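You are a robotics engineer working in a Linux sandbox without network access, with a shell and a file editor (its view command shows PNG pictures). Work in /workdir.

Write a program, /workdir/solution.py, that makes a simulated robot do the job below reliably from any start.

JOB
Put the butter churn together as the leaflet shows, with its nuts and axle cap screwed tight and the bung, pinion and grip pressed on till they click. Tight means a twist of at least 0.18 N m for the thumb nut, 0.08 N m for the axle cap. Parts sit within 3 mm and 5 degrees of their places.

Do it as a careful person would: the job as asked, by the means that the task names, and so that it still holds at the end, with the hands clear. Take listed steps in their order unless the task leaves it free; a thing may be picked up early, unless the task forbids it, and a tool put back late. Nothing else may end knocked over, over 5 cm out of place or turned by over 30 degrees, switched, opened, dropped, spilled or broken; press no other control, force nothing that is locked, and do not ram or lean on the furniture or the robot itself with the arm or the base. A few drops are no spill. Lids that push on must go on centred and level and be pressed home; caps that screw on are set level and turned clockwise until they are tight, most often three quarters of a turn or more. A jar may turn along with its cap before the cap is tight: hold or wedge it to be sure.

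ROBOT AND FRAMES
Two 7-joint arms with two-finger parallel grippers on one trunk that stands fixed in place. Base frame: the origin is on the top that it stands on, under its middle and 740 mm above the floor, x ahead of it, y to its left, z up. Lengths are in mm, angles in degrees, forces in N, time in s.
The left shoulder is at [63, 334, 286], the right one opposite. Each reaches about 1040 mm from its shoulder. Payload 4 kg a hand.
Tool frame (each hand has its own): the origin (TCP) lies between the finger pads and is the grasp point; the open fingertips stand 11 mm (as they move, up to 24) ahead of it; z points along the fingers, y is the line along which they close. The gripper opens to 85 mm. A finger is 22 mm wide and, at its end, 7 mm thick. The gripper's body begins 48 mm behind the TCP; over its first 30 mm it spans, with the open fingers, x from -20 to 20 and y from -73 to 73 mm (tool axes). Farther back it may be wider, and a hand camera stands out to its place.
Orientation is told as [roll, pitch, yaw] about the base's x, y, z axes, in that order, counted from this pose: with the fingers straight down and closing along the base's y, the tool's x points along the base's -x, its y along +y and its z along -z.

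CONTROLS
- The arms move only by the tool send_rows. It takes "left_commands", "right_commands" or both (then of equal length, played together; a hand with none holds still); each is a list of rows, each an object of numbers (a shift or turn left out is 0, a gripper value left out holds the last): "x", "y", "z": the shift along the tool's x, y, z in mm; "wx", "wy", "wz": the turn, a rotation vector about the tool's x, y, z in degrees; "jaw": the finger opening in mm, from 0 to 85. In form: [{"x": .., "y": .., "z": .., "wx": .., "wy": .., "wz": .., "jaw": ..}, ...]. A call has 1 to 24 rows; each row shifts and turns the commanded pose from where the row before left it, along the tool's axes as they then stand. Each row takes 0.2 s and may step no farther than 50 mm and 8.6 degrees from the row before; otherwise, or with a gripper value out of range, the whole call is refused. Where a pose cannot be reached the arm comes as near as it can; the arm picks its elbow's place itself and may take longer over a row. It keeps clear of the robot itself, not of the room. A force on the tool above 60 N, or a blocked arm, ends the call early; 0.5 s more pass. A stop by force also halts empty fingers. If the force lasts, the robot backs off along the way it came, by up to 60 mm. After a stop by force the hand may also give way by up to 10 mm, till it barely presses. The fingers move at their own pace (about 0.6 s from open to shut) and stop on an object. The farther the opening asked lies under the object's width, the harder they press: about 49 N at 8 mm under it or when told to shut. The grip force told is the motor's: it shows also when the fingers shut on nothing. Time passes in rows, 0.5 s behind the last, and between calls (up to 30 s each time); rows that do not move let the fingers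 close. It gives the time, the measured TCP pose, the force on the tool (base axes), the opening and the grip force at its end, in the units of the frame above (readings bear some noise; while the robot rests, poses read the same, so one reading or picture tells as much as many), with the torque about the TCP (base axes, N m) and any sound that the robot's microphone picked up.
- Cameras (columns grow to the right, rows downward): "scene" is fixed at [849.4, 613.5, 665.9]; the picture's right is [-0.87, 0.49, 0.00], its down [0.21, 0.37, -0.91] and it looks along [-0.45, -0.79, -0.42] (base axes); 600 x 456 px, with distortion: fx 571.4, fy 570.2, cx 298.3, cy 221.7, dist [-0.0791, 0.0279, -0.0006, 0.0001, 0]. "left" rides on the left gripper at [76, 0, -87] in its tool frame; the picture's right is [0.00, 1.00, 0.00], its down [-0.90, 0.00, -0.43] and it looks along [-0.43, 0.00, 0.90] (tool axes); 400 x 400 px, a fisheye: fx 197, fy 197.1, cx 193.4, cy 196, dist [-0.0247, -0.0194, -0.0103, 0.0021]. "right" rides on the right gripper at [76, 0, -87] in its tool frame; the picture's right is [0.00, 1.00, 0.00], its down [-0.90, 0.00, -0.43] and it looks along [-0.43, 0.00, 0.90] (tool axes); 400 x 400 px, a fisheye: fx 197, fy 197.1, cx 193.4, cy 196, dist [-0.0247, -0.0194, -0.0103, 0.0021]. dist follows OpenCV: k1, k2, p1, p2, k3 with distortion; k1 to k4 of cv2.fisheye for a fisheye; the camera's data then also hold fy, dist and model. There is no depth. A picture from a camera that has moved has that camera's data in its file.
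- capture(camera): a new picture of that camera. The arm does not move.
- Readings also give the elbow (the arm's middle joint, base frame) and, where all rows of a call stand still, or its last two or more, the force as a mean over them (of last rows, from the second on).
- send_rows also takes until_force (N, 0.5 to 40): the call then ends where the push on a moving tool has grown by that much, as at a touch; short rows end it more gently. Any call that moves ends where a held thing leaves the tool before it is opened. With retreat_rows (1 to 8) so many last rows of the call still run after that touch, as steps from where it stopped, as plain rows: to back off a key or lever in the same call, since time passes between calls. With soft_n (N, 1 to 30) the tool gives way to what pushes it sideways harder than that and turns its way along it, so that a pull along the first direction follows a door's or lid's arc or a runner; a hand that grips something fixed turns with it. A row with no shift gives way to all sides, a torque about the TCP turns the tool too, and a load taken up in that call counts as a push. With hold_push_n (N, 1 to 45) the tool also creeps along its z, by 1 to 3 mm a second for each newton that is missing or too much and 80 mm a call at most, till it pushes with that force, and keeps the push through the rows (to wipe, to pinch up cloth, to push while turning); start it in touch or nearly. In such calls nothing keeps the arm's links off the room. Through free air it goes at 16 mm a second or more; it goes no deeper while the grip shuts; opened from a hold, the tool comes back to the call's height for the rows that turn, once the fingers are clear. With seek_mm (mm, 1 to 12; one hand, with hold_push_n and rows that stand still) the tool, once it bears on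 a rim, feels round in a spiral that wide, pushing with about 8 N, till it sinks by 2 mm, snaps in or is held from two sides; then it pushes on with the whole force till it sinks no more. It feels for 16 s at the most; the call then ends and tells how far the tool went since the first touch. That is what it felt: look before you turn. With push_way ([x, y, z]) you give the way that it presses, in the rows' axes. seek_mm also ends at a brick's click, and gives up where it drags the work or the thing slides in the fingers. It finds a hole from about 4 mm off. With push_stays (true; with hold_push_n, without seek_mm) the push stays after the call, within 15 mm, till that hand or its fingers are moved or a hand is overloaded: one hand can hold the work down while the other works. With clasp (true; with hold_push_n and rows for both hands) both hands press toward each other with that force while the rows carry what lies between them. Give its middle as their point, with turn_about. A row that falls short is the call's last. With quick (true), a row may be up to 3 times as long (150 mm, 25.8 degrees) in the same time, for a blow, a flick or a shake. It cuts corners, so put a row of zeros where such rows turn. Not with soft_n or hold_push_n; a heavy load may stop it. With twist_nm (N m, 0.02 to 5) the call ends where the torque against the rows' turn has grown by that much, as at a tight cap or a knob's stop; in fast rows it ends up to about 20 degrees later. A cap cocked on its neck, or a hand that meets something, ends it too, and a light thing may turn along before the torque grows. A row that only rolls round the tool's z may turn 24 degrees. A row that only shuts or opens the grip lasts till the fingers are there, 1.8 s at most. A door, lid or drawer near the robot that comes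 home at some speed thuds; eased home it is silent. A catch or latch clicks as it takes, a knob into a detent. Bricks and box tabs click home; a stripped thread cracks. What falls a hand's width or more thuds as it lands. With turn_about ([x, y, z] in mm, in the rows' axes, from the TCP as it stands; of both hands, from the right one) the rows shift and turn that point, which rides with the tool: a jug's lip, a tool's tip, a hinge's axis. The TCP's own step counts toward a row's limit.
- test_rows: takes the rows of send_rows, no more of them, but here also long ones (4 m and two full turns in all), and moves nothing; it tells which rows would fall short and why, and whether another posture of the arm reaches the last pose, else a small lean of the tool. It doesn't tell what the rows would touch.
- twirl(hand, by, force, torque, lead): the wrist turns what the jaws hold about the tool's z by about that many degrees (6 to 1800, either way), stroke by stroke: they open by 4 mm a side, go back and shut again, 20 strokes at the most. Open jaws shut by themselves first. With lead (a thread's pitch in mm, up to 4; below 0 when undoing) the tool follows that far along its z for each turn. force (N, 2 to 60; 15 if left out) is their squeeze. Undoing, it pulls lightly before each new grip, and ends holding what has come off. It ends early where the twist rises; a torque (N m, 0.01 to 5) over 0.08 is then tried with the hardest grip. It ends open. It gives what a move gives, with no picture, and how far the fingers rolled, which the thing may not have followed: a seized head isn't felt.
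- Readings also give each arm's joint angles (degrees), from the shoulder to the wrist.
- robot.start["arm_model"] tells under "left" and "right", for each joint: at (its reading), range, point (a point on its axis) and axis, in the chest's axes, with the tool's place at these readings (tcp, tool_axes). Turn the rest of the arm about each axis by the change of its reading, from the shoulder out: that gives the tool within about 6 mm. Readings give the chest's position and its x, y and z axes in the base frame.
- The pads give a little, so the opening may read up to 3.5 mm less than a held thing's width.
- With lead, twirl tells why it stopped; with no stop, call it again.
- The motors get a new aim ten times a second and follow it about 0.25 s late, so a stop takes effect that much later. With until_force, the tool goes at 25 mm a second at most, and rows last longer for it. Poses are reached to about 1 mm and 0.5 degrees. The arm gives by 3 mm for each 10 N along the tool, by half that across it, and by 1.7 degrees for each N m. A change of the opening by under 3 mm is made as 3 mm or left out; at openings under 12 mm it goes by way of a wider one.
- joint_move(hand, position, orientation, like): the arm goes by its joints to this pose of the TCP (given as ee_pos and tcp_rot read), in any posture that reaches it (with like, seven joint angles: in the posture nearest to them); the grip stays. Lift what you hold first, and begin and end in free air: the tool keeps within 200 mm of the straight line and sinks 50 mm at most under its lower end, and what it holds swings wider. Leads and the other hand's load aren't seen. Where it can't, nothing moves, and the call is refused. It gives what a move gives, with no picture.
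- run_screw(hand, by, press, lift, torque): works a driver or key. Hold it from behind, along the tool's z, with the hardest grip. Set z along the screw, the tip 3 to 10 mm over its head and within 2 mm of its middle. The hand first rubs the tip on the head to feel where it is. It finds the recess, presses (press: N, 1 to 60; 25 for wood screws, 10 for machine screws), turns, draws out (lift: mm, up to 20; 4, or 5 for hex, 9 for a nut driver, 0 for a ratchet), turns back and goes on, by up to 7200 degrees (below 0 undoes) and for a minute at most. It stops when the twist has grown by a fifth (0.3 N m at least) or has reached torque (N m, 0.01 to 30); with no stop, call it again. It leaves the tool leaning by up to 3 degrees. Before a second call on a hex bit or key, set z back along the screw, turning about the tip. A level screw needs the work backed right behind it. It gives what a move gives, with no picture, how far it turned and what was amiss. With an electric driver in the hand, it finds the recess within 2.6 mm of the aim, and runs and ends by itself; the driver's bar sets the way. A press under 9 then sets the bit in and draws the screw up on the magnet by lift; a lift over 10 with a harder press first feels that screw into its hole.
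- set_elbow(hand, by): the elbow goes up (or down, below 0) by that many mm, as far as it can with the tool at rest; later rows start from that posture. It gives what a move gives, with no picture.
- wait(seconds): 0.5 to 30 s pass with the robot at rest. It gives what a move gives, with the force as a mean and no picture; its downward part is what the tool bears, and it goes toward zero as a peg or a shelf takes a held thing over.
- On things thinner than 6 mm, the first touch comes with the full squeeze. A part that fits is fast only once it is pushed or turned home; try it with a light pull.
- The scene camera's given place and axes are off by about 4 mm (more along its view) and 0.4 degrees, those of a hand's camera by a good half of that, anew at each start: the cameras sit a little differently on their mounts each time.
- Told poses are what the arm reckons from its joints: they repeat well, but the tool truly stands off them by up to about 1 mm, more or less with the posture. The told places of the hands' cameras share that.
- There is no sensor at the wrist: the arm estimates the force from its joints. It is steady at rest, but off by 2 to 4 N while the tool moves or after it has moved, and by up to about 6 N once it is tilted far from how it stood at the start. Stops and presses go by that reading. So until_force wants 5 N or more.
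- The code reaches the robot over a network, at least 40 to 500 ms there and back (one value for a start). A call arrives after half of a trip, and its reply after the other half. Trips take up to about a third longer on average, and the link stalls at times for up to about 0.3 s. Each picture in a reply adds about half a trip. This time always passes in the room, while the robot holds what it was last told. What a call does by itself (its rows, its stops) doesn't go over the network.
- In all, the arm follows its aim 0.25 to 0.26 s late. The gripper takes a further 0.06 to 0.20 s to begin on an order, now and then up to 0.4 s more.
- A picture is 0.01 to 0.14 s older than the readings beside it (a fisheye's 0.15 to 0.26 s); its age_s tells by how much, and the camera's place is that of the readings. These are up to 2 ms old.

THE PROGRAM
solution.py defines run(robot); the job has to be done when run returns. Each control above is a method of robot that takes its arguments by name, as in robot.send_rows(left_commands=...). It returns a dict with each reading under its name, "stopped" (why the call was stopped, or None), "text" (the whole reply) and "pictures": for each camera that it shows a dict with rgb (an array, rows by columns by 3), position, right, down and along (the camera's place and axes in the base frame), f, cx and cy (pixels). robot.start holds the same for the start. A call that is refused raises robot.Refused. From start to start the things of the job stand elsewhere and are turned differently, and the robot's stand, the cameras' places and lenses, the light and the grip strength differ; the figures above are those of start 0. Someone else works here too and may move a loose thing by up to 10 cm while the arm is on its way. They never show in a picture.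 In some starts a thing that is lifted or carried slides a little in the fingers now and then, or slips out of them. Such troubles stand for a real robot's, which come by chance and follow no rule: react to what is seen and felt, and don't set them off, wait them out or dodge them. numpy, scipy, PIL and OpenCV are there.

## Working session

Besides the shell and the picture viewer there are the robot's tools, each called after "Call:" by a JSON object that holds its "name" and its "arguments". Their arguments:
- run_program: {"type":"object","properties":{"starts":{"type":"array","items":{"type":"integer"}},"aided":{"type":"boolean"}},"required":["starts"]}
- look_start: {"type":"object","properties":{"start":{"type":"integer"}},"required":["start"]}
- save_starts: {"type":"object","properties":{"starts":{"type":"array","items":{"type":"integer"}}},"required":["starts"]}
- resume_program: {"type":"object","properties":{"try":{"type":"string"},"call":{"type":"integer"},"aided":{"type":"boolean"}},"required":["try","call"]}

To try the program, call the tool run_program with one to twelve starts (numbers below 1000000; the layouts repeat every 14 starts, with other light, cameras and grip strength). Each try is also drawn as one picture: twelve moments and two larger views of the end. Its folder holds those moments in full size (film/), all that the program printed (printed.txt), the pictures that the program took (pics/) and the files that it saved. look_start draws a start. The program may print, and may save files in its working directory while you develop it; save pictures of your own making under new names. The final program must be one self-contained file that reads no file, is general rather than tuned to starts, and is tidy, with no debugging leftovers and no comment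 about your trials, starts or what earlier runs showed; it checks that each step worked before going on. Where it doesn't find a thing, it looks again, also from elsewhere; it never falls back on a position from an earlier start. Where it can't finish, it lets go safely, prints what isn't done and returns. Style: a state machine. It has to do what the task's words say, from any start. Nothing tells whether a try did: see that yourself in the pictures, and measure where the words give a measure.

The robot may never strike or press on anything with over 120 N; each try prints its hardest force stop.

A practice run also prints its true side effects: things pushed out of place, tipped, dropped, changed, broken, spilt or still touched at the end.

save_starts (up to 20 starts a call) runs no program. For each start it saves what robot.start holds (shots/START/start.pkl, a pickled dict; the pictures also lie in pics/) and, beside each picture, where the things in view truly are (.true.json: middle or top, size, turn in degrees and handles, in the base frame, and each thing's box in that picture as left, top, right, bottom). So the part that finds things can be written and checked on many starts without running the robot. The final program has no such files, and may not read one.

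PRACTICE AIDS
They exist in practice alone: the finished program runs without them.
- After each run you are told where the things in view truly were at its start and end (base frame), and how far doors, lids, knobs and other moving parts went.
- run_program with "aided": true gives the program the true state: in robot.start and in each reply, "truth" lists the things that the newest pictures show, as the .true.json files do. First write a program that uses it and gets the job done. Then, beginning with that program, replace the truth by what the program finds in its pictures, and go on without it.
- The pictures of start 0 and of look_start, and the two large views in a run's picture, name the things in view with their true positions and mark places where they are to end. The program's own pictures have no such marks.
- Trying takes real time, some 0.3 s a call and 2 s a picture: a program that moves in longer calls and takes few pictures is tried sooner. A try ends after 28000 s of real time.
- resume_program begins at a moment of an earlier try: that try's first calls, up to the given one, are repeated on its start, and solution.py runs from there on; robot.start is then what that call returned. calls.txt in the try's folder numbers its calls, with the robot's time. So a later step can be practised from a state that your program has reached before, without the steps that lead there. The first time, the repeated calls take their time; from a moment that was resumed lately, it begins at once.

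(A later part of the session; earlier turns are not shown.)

```bash
cd /workdir; wc -l dev/src/*; cat dev/src/00_head.py dev/src/10_shapes.py
```

```text
   43 dev/src/00_head.py
  225 dev/src/10_shapes.py
  170 dev/src/20_sight.py
  211 dev/src/30_search.py
  185 dev/src/40_arm.py
  150 dev/src/50_plan.py
   80 dev/src/55_fallen.py
  633 dev/src/60_job.py
 1697 total
"""Puts the butter churn together as its leaflet shows.

The hand cameras find the parts by colour and measure them by fitting their outlines. A state machine takes
each step of the leaflet through find, take, place and check. Lengths are in mm, angles in degrees.
"""
import functools
import itertools
from collections import Counter
from dataclasses import dataclass, replace

import cv2
import numpy as np
from scipy import ndimage
from scipy.spatial.transform import Rotation

UP = np.array([0.0, 0.0, 1.0])


def wrap(angle):
    return (angle + 180) % 360 - 180


def unit(angle):
    return np.array([np.cos(np.radians(angle)), np.sin(np.radians(angle)), 0.0])


def bearing(vector):
    return float(np.degrees(np.arctan2(vector[1], vector[0])))


def level(point, z=0.0):
    return np.array([point[0], point[1], z], float)


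def span(a, b):
    """The horizontal distance of two points."""
    return float(np.hypot(a[0] - b[0], a[1] - b[1]))


def turn(*rotation_vector):
    return Rotation.from_rotvec(np.array(rotation_vector, float), degrees=True).as_matrix()


# ---------------------------------------------------------------- shapes

@dataclass(frozen=True)
class Drum:
    """An upright cylinder with chamfered ends. `shows` names the edges that a picture can be trusted to show:
    the t(op)'s outline, the near edge of its f(ace), the b(ottom), the s(ides) and the mouth of its h(ole)."""
    radius: float
    low: float
    high: float
    x: float = 0.0
    y: float = 0.0
    bore: float = 0.0
    chamfer: float = 0.0
    shows: str = "tfbsh"
    opaque: bool = True

    def shifted(self, x, y, z):
        return replace(self, x=self.x + x, y=self.y + y, low=self.low + z, high=self.high + z)

    def edges(self, eye, pace):
        """Points on the edges seen from `eye`, their directions, and their outward directions."""
        centre = np.array([self.x, self.y, 0.0])
        found = []
        circles = {"t": (self.radius, self.high - self.chamfer), "f": (self.radius - self.chamfer, self.high),
                   "b": (self.radius, self.low + self.chamfer), "h": (self.bore, self.high)}
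        for name, (radius, z) in circles.items():
            if name in self.shows and radius:
                angles = np.linspace(0, 2 * np.pi, max(8, int(2 * np.pi * radius / pace)), endpoint=False)
                out = np.c_[np.cos(angles), np.sin(angles), 0 * angles]
                if name in "tf":
                    out = out[(out @ (eye - centre) > self.radius) == (name == "f")]
                found.append((centre + radius * out + z * UP, np.cross(UP, out), -out if name == "h" else out))
        distance = span(eye, centre)
        if "s" in self.shows and distance > 1.5 * self.radius:
            length = self.high - self.low - 2 * self.chamfer
            count = max(1, int(length * distance / np.linalg.norm(eye - centre - self.high * UP) / pace))
            heights = self.low + self.chamfer + length * (np.arange(count) + 0.5) / count
            for side in (-1, 1):
                out = unit(bearing(eye - centre) + side * np.degrees(np.arccos(self.radius / distance)))
                points = centre + self.radius * out + np.outer(heights, UP)
                found.append((points, np.tile(UP, (count, 1)), np.tile(out, (count, 1))))
        return found

    def crossing(self, starts, ways):
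        """Where the lines starts + t * ways enter and leave the footprint."""
        offset = starts[:, :2] - (self.x, self.y)
        a = np.maximum((ways[:, :2] ** 2).sum(1), 1e-9)
        b = (offset * ways[:, :2]).sum(1)
        root = np.sqrt(np.maximum(b * b - a * ((offset ** 2).sum(1) - (self.radius - 0.3) ** 2), 0))
        return (-b - root) / a, (-b + root) / a

    def outside(self, points):
        """How far the points lie outside the footprint."""
        return np.hypot(points[:, 0] - self.x, points[:, 1] - self.y) - self.radius


@dataclass(frozen=True)
class Block:
    """An upright prism over a convex polygon (counterclockwise) with rounded corners."""
    corners: tuple
    low: float
    high: float
    rounding: float = 0.0
    shows: str = "tb"
    opaque: bool = True

    def shifted(self, x, y, z):
        corners = tuple((a + x, b + y) for a, b in self.corners)
        return replace(self, corners=corners, low=self.low + z, high=self.high + z)

    def sides(self):
        starts = np.array([level(corner) for corner in self.corners])
        ways = np.roll(starts, -1, axis=0) - starts
        lengths = np.linalg.norm(ways, axis=1)
        return starts, ways / lengths[:, None], np.cross(ways / lengths[:, None], UP), lengths

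    def edges(self, eye, pace):
        found = []
        for start, way, out, length in zip(*self.sides()):
            steps = np.arange(self.rounding + pace / 2, length - self.rounding, pace)
            for name, z in (("t", self.high), ("b", self.low)):
                if name in self.shows and len(steps):
                    points = start + np.outer(steps, way) + z * UP
                    found.append((points, np.tile(way, (len(steps), 1)), np.tile(out, (len(steps), 1))))
        return found

    def crossing(self, starts, ways):
        corners, _, outs, _ = self.sides()
        depth = (corners * outs).sum(1) - 0.3 - starts @ outs.T
        rate = ways @ outs.T + 1e-9
        return np.where(rate < 0, depth / rate, -np.inf).max(1), np.where(rate > 0, depth / rate, np.inf).min(1)

    def outside(self, points):
        corners, _, outs, _ = self.sides()
        return (points @ outs.T - (corners * outs).sum(1)).max(1)


def bar(start, end, width, low, high, **more):
    start, end = level(start), level(end)
    side = unit(bearing(end - start) + 90) * width / 2
    return Block(tuple(tuple(p[:2]) for p in (start - side, end - side, end + side, start + side)), low, high, **more)


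# Each part's origin is the middle of its foot, and its x axis points to the churn's front.
REAR_ROD, LEFT_ROD, RIGHT_ROD = (-65.6, 0.0), (35.7, 62.1), (35.7, -62.1)
FILLER, CRANK_PIN = (30.0, 0.0), (0.0, 34.0)
RACK_PILLARS = ((-14.8, -79.4), (-14.8, -27.4), (-14.8, 24.6))
RACK_DASHER = (0.0, 76.6)
PLATE = ((66, -84), (66, 84), (10.7, 84), (-86.5, 27), (-86.5, -27), (10.7, -84))

SHAPES = {
    "base": (Block(PLATE, 2.5, 18.2, rounding=12), Drum(3.85, 20, 192, *REAR_ROD, chamfer=0.8, shows="ts"),
             *(Drum(3.85, 20, 163, *rod, chamfer=0.4, shows="ts") for rod in (LEFT_ROD, RIGHT_ROD))),
    "rack": (bar((0, -104.3), (0, 104.3), 90, 0, 9.5, rounding=2),),
    "jar": (Drum(48, 0, 95, opaque=False),),
    "dasher": (Drum(3.8, 70, 149, chamfer=1, shows="ts"), Drum(35, 15, 70, shows="", opaque=False)),
    "lid": (Drum(51.2, 8, 11), Drum(11.9, 11, 25, bore=4.4, chamfer=0.5, shows="tfsh"),
            Drum(10.9, 11, 19.8, *FILLER, bore=7.3, shows="tfh")),
    "bung": (Drum(10.3, 9, 17, chamfer=0.4),),
    "pillar": (Drum(8.85, 0, 120, bore=4.4, shows="tfsh"),),
    "bridge": (Drum(14.5, 0, 11, bore=7.5), Drum(11.8, 0, 18.7, *REAR_ROD, bore=4.3),
               *(Drum(12, 0, 10, *rod, bore=4.4) for rod in (LEFT_ROD, RIGHT_ROD)),
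               *(bar((0, 0), rod, 16, 0, 9.5, rounding=14) for rod in (REAR_ROD, LEFT_ROD, RIGHT_ROD))),
    "bush": (Drum(10.9, 12.5, 18, bore=3.7),),
    "nut": (Drum(13.4, 4, 14, bore=4.1, chamfer=0.6),),
    "pinion": (Drum(9.7, 10, 23, chamfer=1.5, shows="tfs"), Drum(12.7, 0, 10, shows="tf"),
               Drum(17, 0, 10, shows="", opaque=False)),
    "wheel": (Drum(47, 0, 9, shows="tf"), Drum(10.6, 9, 17, bore=4.2, shows="tfsh"),
              Drum(3.2, 9, 24, *CRANK_PIN, shows="tfs"), Drum(51.5, 0, 9, shows="", opaque=False)),
    "cap": (Drum(11.7, -0.7, 19, chamfer=2),),
    "grip": (Drum(10.1, 27, 33, shows="ts"), Drum(6.9, 0, 16, shows="bs"), Drum(7, 16, 40, shows="t")),
}

# The parts that can fall over, as they look from any side (the widest drum first), and the tilts at which they lie.
HOLLOW = Drum(4.2, 0, 0, shows="b", opaque=False)
WHOLE = {
    "bung": (Drum(10.3, 9, 17), Drum(7.2, 3, 9, shows="s"), Drum(5.8, 0, 3, shows="b")),
    "pillar": (Drum(8.85, 0, 120, bore=4.4), HOLLOW),
    "bush": (Drum(10.9, 12.5, 18, bore=3.9), Drum(7.3, 1, 12.5, shows="bs"), HOLLOW),
    "nut": (Drum(13.6, 4, 14, bore=4.1), Drum(8, 0, 4, shows="bs"), HOLLOW),
    "pinion": (Drum(16.5, 0, 10), Drum(9.7, 10, 23, shows="tfs"), HOLLOW),
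    "cap": (Drum(11.7, 0, 18), HOLLOW),
    "grip": (Drum(10.1, 25, 35, shows="s"), Drum(6.9, 0, 16, shows="bs"), Drum(7, 16, 40, shows="t")),
}
TILTS = {"bung": (62, 90, 180), "pillar": (90,), "bush": (68, 90, 180), "nut": (90, 180), "pinion": (90, 123, 180),
         "cap": (90, 180), "grip": (83, 180)}


@dataclass(eq=False)
class Body:
    """A part, and where it is believed to be."""
    kind: str
    origin: np.ndarray
    axes: np.ndarray
    solids: tuple

    @property
    def yaw(self):
        return wrap(bearing(self.axes[:, 1]) - 90)

    @property
    def tilt(self):
        return float(np.degrees(np.arccos(np.clip(self.axes[2, 2], -1, 1))))

    @property
    def length(self):
        return max(solid.high for solid in self.solids)

    @property
    def top(self):
        return self.origin[2] + self.length

    @property
    def middle(self):
        return self.at((0, 0), self.length / 2)

    @property
    def lowest(self):
        """The height of the lowest point of a round part."""
        return min(self.at((0, 0), z)[2] - drum.radius * np.sin(np.radians(self.tilt))
                   for drum in self.solids for z in (drum.low, drum.high))

    def at(self, spot, z=0.0):
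        return self.origin + self.axes @ level(spot, z)

    def local(self, points):
        return (points - self.origin) @ self.axes

    def hides(self, points, eye):
        starts = self.local(points)
        ways = self.local(eye) - starts
        rise = np.where(abs(ways[:, 2]) < 1e-6, 1e-6, ways[:, 2])
        hidden = np.zeros(len(points), bool)
        for solid in self.solids:
            if solid.opaque:
                enter, leave = solid.crossing(starts, ways)
                under = (solid.low + 0.3 - starts[:, 2]) / rise
                over = (solid.high - 0.3 - getattr(solid, "chamfer", 0) - starts[:, 2]) / rise
                enter = np.maximum(np.maximum(enter, np.minimum(under, over)), 0)
                hidden |= enter + 1e-4 < np.minimum(np.minimum(leave, np.maximum(under, over)), 1)
        return hidden

    def clearance(self, points):
        """How far each point lies beside or above the part."""
        points = self.local(points)
        return np.min([np.maximum(solid.outside(points), points[:, 2] - solid.high) for solid in self.solids], axis=0)


def radius_of(kind):
    """The radius of a circle about a part's origin that holds all of it."""
    return max(np.hypot(solid.x, solid.y) + solid.radius if isinstance(solid, Drum)
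               else np.linalg.norm(solid.corners, axis=1).max() for solid in SHAPES[kind])


def standing(kind, origin, yaw=0.0):
    return Body(kind, np.array(origin, float), turn(0, 0, yaw), SHAPES[kind])


def resting(kind, support, tilt, yaw):
    """A part that rests with its middle over a point, tipped toward its yaw."""
    body = Body(kind, np.zeros(3), turn(0, 0, yaw) @ turn(0, tilt, 0), WHOLE[kind])
    body.origin = support - level(body.middle, body.lowest)
    return body
```

```bash
cd /workdir; cat dev/src/20_sight.py dev/src/30_search.py
```

```text
# ---------------------------------------------------------------- pictures

PALM_ROW = 308


def fingertip(opening):
    """How far the fingertips stand ahead of the TCP."""
    return float(np.sqrt(56.9 ** 2 - (opening / 2 - 5.5) ** 2) - 32.2)


def box(x, y, z):
    return np.array(list(itertools.product(x, y, z)), float)


class Sight:
    """A picture of a hand camera. `mount` corrects the camera's told place and axes (mm and degrees, own axes)."""

    def __init__(self, picture, tool_origin, tool_axes, opening, mount):
        self.picture, self.mount, self.shares = picture, mount, None
        self.tool_origin, self.tool_axes = tool_origin, tool_axes
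        self.rgb = picture["rgb"].astype(np.float32)
        grey = self.rgb @ np.float32([0.3, 0.59, 0.11])
        self.tones = np.dstack([grey, 1.5 * (self.rgb[..., 0] - grey), 1.5 * (self.rgb[..., 2] - grey)])
        self.told_axes = Rotation.from_matrix(np.array([picture[k] for k in ("right", "down", "along")]).T).as_matrix()
        self.clear = self.unmasked(opening)

    def unmasked(self, opening):
        """1 where the picture shows the room, 0 outside the lens's circle and on the gripper."""
        height, width = self.rgb.shape[:2]
        clear = np.zeros((height, width), np.uint8)
        cv2.circle(clear, (round(self.picture["cx"]), round(self.picture["cy"])), int(self.picture["f"]), 1, -1)
        clear[:2] = clear[:, :2] = clear[:, -2:] = clear[PALM_ROW:] = 0
        tip, half = fingertip(opening), opening / 2
        for side, border in ((-1, 0), (1, width)):
            pad = box((-9.5, 9.5), (half, half + 7), (tip - 38, tip - 0.5))
            back = np.vstack([box((6,), (half, half + 9), (tip - 19,)), box((7,), (half, half + 15), (tip - 38,))])
            knuckle = np.array([(7, half + 1, tip - 38), (-9.5, half, tip - 38), (19, half / 2 + 1, -55)])
            pad, back, knuckle = (self.pixels(self.tool_origin + (piece * (1, side, 1)) @ self.tool_axes.T)
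                                  for piece in (pad, back, knuckle))
            for outline in (pad, back, np.vstack([knuckle, (border, knuckle[0, 1] - 4), (border, height)])):
                cv2.fillConvexPoly(clear, cv2.convexHull(outline.round().astype(np.int32)), 0)
        return cv2.erode(clear, np.ones((3, 3), np.uint8)).astype(np.float32)

    @property
    def eye(self):
        return np.asarray(self.picture["position"]) + self.told_axes @ self.mount[:3]

    @property
    def axes(self):
        return self.told_axes @ turn(*self.mount[3:])

    def pixels(self, points):
        local = (points - self.eye) @ self.axes
        aside = np.maximum(np.hypot(local[..., 0], local[..., 1]), 1e-9)
        angle = np.arctan2(aside, local[..., 2])
        bent = np.minimum(angle, 1.3) ** 2
        scale = angle * np.polyval([*self.picture["dist"][::-1], 1], bent) / aside
        return np.stack([self.picture["f"] * local[..., 0] * scale + self.picture["cx"],
                         self.picture["fy"] * local[..., 1] * scale + self.picture["cy"]], axis=-1)

    @staticmethod
    def sample(image, pixels):
        pixels = pixels.astype(np.float32)
        return cv2.remap(image, pixels[..., 0], pixels[..., 1], cv2.INTER_LINEAR)


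# ---------------------------------------------------------------- measuring by outlines

PROFILE_STEP = 0.5
FREEDOMS = ("x", "y", "z", "roll", "pitch", "yaw", "swell")


class Edges:
    """The edges that a body should show in a picture, and how much the picture changes across each of them."""

    def __init__(self, sight, body, scene, reach):
        eye = sight.eye
        pace = 2.0 * np.linalg.norm(eye - body.at((0, 0), body.length)) / sight.picture["f"]
        found = [edge for solid in body.solids for edge in solid.edges(body.local(eye), pace)]
        points, ways, outs = (np.vstack(column) @ body.axes.T for column in zip(*found))
        points += body.origin
        pixels = sight.pixels(points)
        slopes = np.stack([(sight.pixels(points + 0.1 * axis) - pixels) / 0.1 for axis in np.eye(3)], axis=-1)
        along = np.einsum("nij,nj->ni", slopes, ways)
        along /= np.linalg.norm(along, axis=1, keepdims=True) + 1e-9
        across = along[:, ::-1] * (1, -1)
        keep = sight.sample(sight.clear, pixels[:, None] + across[:, None] * np.array([[-1.5], [1.5]])).min(1) > 0.9
        for other in {body, *scene}:
            keep &= ~other.hides(points, eye)
        self.points, self.pixels, self.across = points[keep], pixels[keep], across[keep]
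        pull = np.einsum("nij,ni->nj", slopes[keep], self.across)
        degree = np.pi / 180
        self.by_body = np.c_[pull, np.cross(self.points - body.origin, pull) * degree, (pull * outs[keep]).sum(1)]
        self.by_mount = -np.c_[pull @ sight.axes, np.cross(self.points - eye, pull) @ sight.axes * degree]
        self.offsets = np.arange(-reach - 3, reach + 3.01, PROFILE_STEP)
        self.strength = np.zeros((0, len(self.offsets)))
        if keep.any():
            line = self.pixels[:, None] + self.across[:, None] * self.offsets[:, None]
            tones = np.mean([sight.sample(sight.tones, line + along[keep][:, None] * k) for k in (-0.8, 0, 0.8)], 0)
            change = ndimage.gaussian_filter1d(tones, 0.7 / PROFILE_STEP, axis=1, order=1) / PROFILE_STEP
            self.strength = np.linalg.norm(change, axis=2) * sight.sample(sight.clear, line)

    def crests(self):
        """For each place on each profile, whether an edge is there, how sure that is, and its exact offset."""
        before, here, after = self.strength[:, :-2], self.strength[:, 1:-1], self.strength[:, 2:]
        crest = (here > before) & (here >= after)
        shift = 0.5 * (after - before) / np.maximum(2 * here - before - after, 1e-6)
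        return crest * here ** 2 / (here ** 2 + 25), self.offsets[1:-1] + PROFILE_STEP * np.clip(shift, -0.5, 0.5)


def nudge(body, change):
    body.origin = body.origin + change[:3]
    body.axes = turn(*change[3:6]) @ body.axes


def sweep(sights, body, scene, ranges, frame=np.eye(3)):
    """Moves the body to where its edges match best, on a grid of (reach, step) for each named freedom."""
    grid = np.array(list(itertools.product(*(np.arange(-r, r + 1e-6, s) for r, s in ranges.values()))))
    changes = grid @ directions(ranges, frame).T
    scores = np.zeros(len(changes))
    for sight in sights:
        edges = Edges(sight, body, scene, 24)
        sure = ndimage.gaussian_filter1d(edges.crests()[0], 0.9 / PROFILE_STEP, axis=1)
        places = np.rint((changes @ edges.by_body.T - edges.offsets[1]) / PROFILE_STEP).astype(int)
        scores += sure[np.arange(len(sure)), np.clip(places, 0, sure.shape[1] - 1)].sum(1)
    farness = ((grid / [r for r, _ in ranges.values()]) ** 2).sum(1)
    nudge(body, changes[np.argmax(scores * (1 - 0.05 * farness))])


def directions(names, frame):
    """The named freedoms of a frame as columns of shift, turn and swell in the base's axes."""
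    whole = np.eye(7)
    whole[:3, :3] = whole[3:6, 3:6] = frame
    return whole[:, [FREEDOMS.index(name) for name in names]]


def fit(sights, bodies, scene, frame=np.eye(3), mount_spread=None):
    """Fits the outlines of bodies ({body: {freedom: spread}}), and with mount_spread the camera's mount too.
    Returns, for each body, the share of its edges that the pictures show, and their number."""
    moves = [directions(spreads, frame) for spreads in bodies.values()]
    spread = np.array([s for spreads in bodies.values() for s in spreads.values()] + list(mount_spread or ()))
    ends = np.cumsum([0] + [len(spreads) for spreads in bodies.values()])
    total = np.zeros(len(spread))
    for width in (2.0, 1.0, 0.7):
        views = []
        for sight, (index, body) in itertools.product(sights, enumerate(bodies)):
            edges = Edges(sight, body, scene, 4)
            row = np.zeros((len(edges.points), len(spread)))
            row[:, ends[index]:ends[index + 1]] = edges.by_body @ moves[index]
            if mount_spread:
                row[:, -6:] = edges.by_mount
            swell = edges.by_body[:, 6] * (moves[index] @ total[ends[index]:ends[index + 1]])[6]
            sure, offset = edges.crests()
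            views.append((row, sure, offset - swell[:, None], np.full(len(row), index)))
        rows, sures, offsets, owners = (np.concatenate(column) for column in zip(*views))
        change = np.zeros(len(spread))
        for _ in range(6):
            likely = sures * np.exp(-0.5 * ((offsets - (rows @ change)[:, None]) / width) ** 2)
            weights = likely / (likely.sum(1, keepdims=True) + 0.25)
            change = np.linalg.solve((rows.T * weights.sum(1)) @ rows + np.diag(spread ** -2.0),
                                     rows.T @ (weights * offsets).sum(1) - total / spread ** 2)
        for index, body in enumerate(bodies):
            nudge(body, moves[index] @ change[ends[index]:ends[index + 1]])
        if mount_spread:
            sights[0].mount += change[-6:]
        total += change
    shown = likely.max(1, initial=0)
    return [(shown[owners == i].sum() / max((owners == i).sum(), 1), (owners == i).sum()) for i in range(len(bodies))]


# ---------------------------------------------------------------- finding by colour

# Colours as the middle and spread of (log red/green, log blue/green), counted from the table's own colour.
COLOURS = {
    "table": (-0.01, 0.01, 0.03, 0.035), "cream": (0.105, -0.04, 0.035, 0.04), "pale": (0.14, -0.18, 0.05, 0.05),
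    "wood": (0.28, -0.26, 0.07, 0.1), "brass": (0.29, -0.75, 0.1, 0.22), "red": (0.95, 0.04, 0.28, 0.1),
    "blue": (-0.28, 0.55, 0.14, 0.17), "grey": (0.065, 0.1, 0.035, 0.04),
}
# For each part: its colour, the height at which that shows, and the turns to try.
LOOKS = {
    "base": ("cream", 18, range(-48, 49, 6)), "rack": ("wood", 10, range(-60, 61, 5)),
    "bridge": ("red", 9, range(-180, 180, 6)), "wheel": ("red", 9, (0,)), "lid": ("wood", 11, (0,)),
    "nut": ("brass", 11, (0,)), "pinion": ("steel", 13, (0,)), "cap": ("black", 11, (0,)),
    "grip": ("wood", 26, (0,)), "bung": ("blue", 12, (0,)), "bush": ("brass", 12, (0,)), "pillar": ("wood", 115, (0,)),
}
TABLE, OWN_TABLE = ((0, 460), (-735, 70)), ((0, 476), (-745, -15))
CELL = 2.0


def colour_shares(sight):
    """For each colour, how well each pixel has it."""
    logs = np.log(cv2.GaussianBlur(sight.rgb, (0, 0), 0.7) + 6)
    tints = np.dstack([logs[..., 0] - logs[..., 1], logs[..., 2] - logs[..., 1], logs[..., 1]])
    spots = sight.pixels(box(np.arange(100, 450, 7), np.arange(-720, 0, 7), (0,)))[None]
    tints -= np.median(sight.sample(tints, spots)[sight.sample(sight.clear, spots) > 0.9], axis=0)
    likely = {name: (1 + (((tints[..., 0] - u) / du) ** 2 + ((tints[..., 1] - v) / dv) ** 2) / 6) ** -4
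              for name, (u, v, du, dv) in COLOURS.items()}
    shares = {name: value / (sum(likely.values()) + 0.003) for name, value in likely.items()}
    shares["wood"] += shares["pale"]
    dark = np.clip((-0.25 - tints[..., 2]) / 0.25, 0, 1)
    shares["black"], shares["steel"] = shares["grey"] * dark, shares["grey"] * (1 - 0.8 * dark)
    return shares


def from_above(sights, points, read):
    """Blends what `read(sight, pixels)` gives for the points (rows, columns, 3), trusting steep views most.
    Also tells how well each point is in view, from 0 to 1."""
    total = weights = 0
    for sight in sights:
        pixels, rays = sight.pixels(points), sight.eye - points
        weight = sight.sample(sight.clear, pixels) * (rays[..., 2] / np.linalg.norm(rays, axis=2)).clip(0) ** 6
        total, weights = total + weight * read(sight, pixels), weights + weight
    return total / (weights + 0.01), np.minimum(weights * 20, 1)


def ground(area, border, z):
    xs, ys = (np.arange(low - border * CELL, high + border * CELL, CELL) for low, high in area)
    return box(xs, ys, (z,)).reshape(len(xs), len(ys), 3)


def peaks(scores, border, count=4):
    inner = scores[border:-border, border:-border]
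    found = np.argwhere(inner == ndimage.maximum_filter(inner, 11)) + border
    return sorted(map(tuple, found), key=lambda peak: -scores[peak])[:count]


def footprint(body, half):
    """How far each cell round the origin lies outside the shadow that a body casts straight down."""
    steps = np.arange(-half, half + 1) * CELL
    points = body.local(box(steps, steps, (body.middle[2],)))
    outside = [np.maximum(solid.outside(points), np.maximum(solid.low - points[:, 2], points[:, 2] - solid.high))
               if 45 < body.tilt < 135 else solid.outside(points) for solid in body.solids if solid.shows]
    return np.min(outside, axis=0).reshape(len(steps), -1)


def colour_maps(sights, colour, points, footprints):
    """For each footprint laid on each of the points, the share of a colour in it and in a band round it."""
    for sight in sights:
        sight.shares = sight.shares or colour_shares(sight)
    share, known = from_above(sights, points, lambda sight, pixels: sight.sample(sight.shares[colour], pixels))
    masks = [(np.float32(outside < -1), np.float32((outside > 5) & (outside < 11))) for outside in footprints]
    return [[cv2.filter2D(share * known, -1, mask) / cv2.filter2D(known, -1, mask).clip(0.6 * mask.sum())
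             for mask in pair] for pair in masks]


def outline_maps(sights, points, footprints):
    """For each footprint laid on each of the points, how well the edges in the pictures run along its outline."""
    def edge_ways(sight, pixels):
        slope = doubled_slope(cv2.GaussianBlur(sight.sample(sight.tones, pixels), (0, 0), 0.8))
        return slope.sum(2) / (abs(slope).sum(2) + 4)

    def doubled_slope(image):
        return (np.gradient(image, axis=0) + 1j * np.gradient(image, axis=1)) ** 2

    ways, _ = from_above(sights, points, edge_ways)
    rims = [doubled_slope(outside) * np.exp(-0.5 * ((outside + 1) / 2) ** 2) for outside in footprints]
    return [(cv2.filter2D(ways.real, -1, rim.real) + cv2.filter2D(ways.imag, -1, rim.imag)) / abs(rim).sum()
            for rim in rims]


def search(sights, kind, area=TABLE, foot=0.0, yaw=None):
    """The places in an area where a part's colour has the part's shape, as (score, body), best first."""
    if kind == "jar":
        return search_jar(sights, area, foot)
    colour, height, yaws = LOOKS[kind]
    yaws = yaws if yaw is None else (yaw,)
    border = int((radius_of(kind) + 12) / CELL)
    points = ground(area, border, foot + height)
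    footprints = [footprint(standing(kind, np.zeros(3), tried), border) for tried in yaws]
    scores = [inner - outer for inner, outer in colour_maps(sights, colour, points, footprints)]
    best, choice = np.max(scores, axis=0), np.argmax(scores, axis=0)
    found = [(best[peak], standing(kind, level(points[peak], foot), yaws[choice[peak]]))
             for peak in peaks(best, border)]
    if yaw is None and kind == "lid":
        for _, body in found:
            face_filler(sights, body)
    if yaw is None and kind == "bridge":  # Its arms are nearly alike: only its edges tell which is the short one.
        found = [(score, standing(kind, body.origin, body.yaw + third))
                 for score, body in found for third in (0, 120, -120)]
    return found


def search_jar(sights, area, foot):
    """The glass has little colour, so this looks for the circle of its rim."""
    jar = standing("jar", np.zeros(3))
    border = int((radius_of("jar") + 6) / CELL)
    points = ground(area, border, foot + jar.top)
    scores = 2 * outline_maps(sights, points, [footprint(jar, border)])[0]
    return [(scores[peak], standing("jar", level(points[peak], foot))) for peak in peaks(scores, border)]


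def search_fallen(sights, kind, area, support):
    """Like search, for a part that may have fallen over. `support` gives the point on which it rests at a place."""
    colour, height, _ = LOOKS[kind]
    border = int((resting(kind, np.zeros(3), 0, 0).length / 2 + 24) / CELL)
    found = []
    for tilt, yaws in ((0, (0,)), (90, range(0, 180, 5) if kind == "pillar" else range(0, 360, 30))):
        points = ground(area, border, 12 if tilt else height)
        footprints = [footprint(resting(kind, np.zeros(3), tilt, yaw), border) for yaw in yaws]
        colours = colour_maps(sights, colour, points, footprints)
        scores = [inner - outer for inner, outer in colours]
        if kind == "pillar":  # It may be on the rack, which has its colour.
            scores = [inner * outline for (inner, _), outline in zip(colours, outline_maps(sights, points, footprints))]
        best, choice = np.max(scores, axis=0), np.argmax(scores, axis=0)
        found += [(best[peak], resting(kind, support(points[peak]), tilt, yaws[choice[peak]]))
                  for peak in peaks(best, border, 8)]
    return sorted(found, key=lambda entry: -entry[0])


def round_mark(sights, body, radii, read):
    """For each turn of the lid or the wheel, what the pictures show on circles round its filler neck or crank pin."""
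    mark, yaws = body.solids[2], np.arange(-180, 180, 0.5)
    circles = np.array([level((mark.x, mark.y), mark.high) + radius * unit(angle)
                        for angle in range(0, 360, 30) for radius in radii])
    points = body.origin + circles @ Rotation.from_euler("z", yaws[:, None], degrees=True).as_matrix().swapaxes(1, 2)
    values, known = from_above(sights, points.reshape(-1, len(radii), 3), read)
    return yaws, values.reshape(len(yaws), 12, -1), known.reshape(len(yaws), 12, -1)


def face_filler(sights, lid):
    """Turns the lid to where the edges of its filler neck show."""
    def roughness(sight, pixels):
        return np.linalg.norm(np.gradient(sight.sample(sight.tones, pixels), axis=1), axis=2)

    yaws, rough, _ = round_mark(sights, lid, np.arange(5.9, 13), roughness)
    lid.axes = turn(0, 0, yaws[np.argmax(np.sqrt(rough.sum(2)).sum(1))])


def face_pin(sights, wheel):
    """Turns the wheel to where the top of its crank pin shows pale against the red, if it shows."""
    def redness(sight, pixels):
        rgb = sight.sample(sight.rgb, pixels) + 6
        return np.log(rgb[..., 0] / rgb[..., 1])

    yaws, red, known = round_mark(sights, wheel, (1, 2, 4.5, 5.5), redness)
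    contrast = ((red[..., 2:].mean(2) - red[..., :2].mean(2)) * known.min(2)).mean(1)
    if contrast.max() > 0.15:
        wheel.axes = turn(0, 0, yaws[np.argmax(contrast)])
    return contrast, yaws


def measure(sights, body, scene, reach=8.0, rise=0.0):
    """Fits a standing part that is within `reach` sideways and `rise` upward of where it is believed to be.
    Returns the share of its edges that the pictures show."""
    ranges = {"x": (reach, reach / 8), "y": (reach, reach / 8), **({"z": (rise, 1)} if rise else {})}
    if body.kind in ("base", "rack", "bridge", "lid"):
        ranges["yaw"] = (6, 1.5)
    sweep(sights, body, scene, ranges)
    spreads = {name: limit / 2 for name, (limit, _) in ranges.items()}
    shown, count = fit(sights, {body: {**spreads, "swell": 0.2}}, scene)[0]
    if body.kind == "wheel":
        face_pin(sights, body)
    return shown if count >= 12 else 0.0


def measure_from(origins, sights, body, scene, reach, rise=0.0):
    """Like measure, from several places where the part may be. The one that fits best counts."""
    guesses = [replace(body, origin=origin) for origin in origins]
    shown = [measure(sights, guess, scene, reach, rise) for guess in guesses]
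    best = guesses[np.argmax(shown)]
    body.origin, body.axes = best.origin, best.axes
    return max(shown)


def measure_fallen(sights, seen, scene, support):
    """Finds out which way up a part rests near where the search saw it. Returns the share of its edges that the
    pictures show, and the part. A pillar may lie across other things."""
    kind, tried = seen.kind, []
    attitudes = [(tilt, yaw) for tilt in (0, *TILTS[kind]) for yaw in (range(0, 360, 20) if tilt % 180 else (0,))]
    guesses = [seen] if kind == "pillar" else [resting(kind, support(seen.middle), *attitude) for attitude in attitudes]
    for body in guesses:
        ranges, frame = {"x": (6, 0.75), "y": (6, 0.75)}, turn(0, 0, body.yaw)
        spreads = {"x": 2, "y": 2, "swell": 0.2, **({"yaw": 8} if 1 < body.tilt < 179 else {})}
        if kind == "pillar" and body.tilt:
            body.origin = body.origin + 6 * UP
            ranges = {"x": (9, 3), "y": (9, 1.5), "z": (18, 3), "pitch": (12, 2), "yaw": (6, 1.5)}
            spreads.update(x=4, z=4, pitch=3)
        sweep(sights, body, scene, ranges, frame)
        shown, count = fit(sights, {body: spreads}, scene, frame)[0]
        tried.append(((shown - 0.3) * count, shown if count >= 24 else 0.0, body))
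    return max(tried, key=lambda entry: entry[0])[1:]
```

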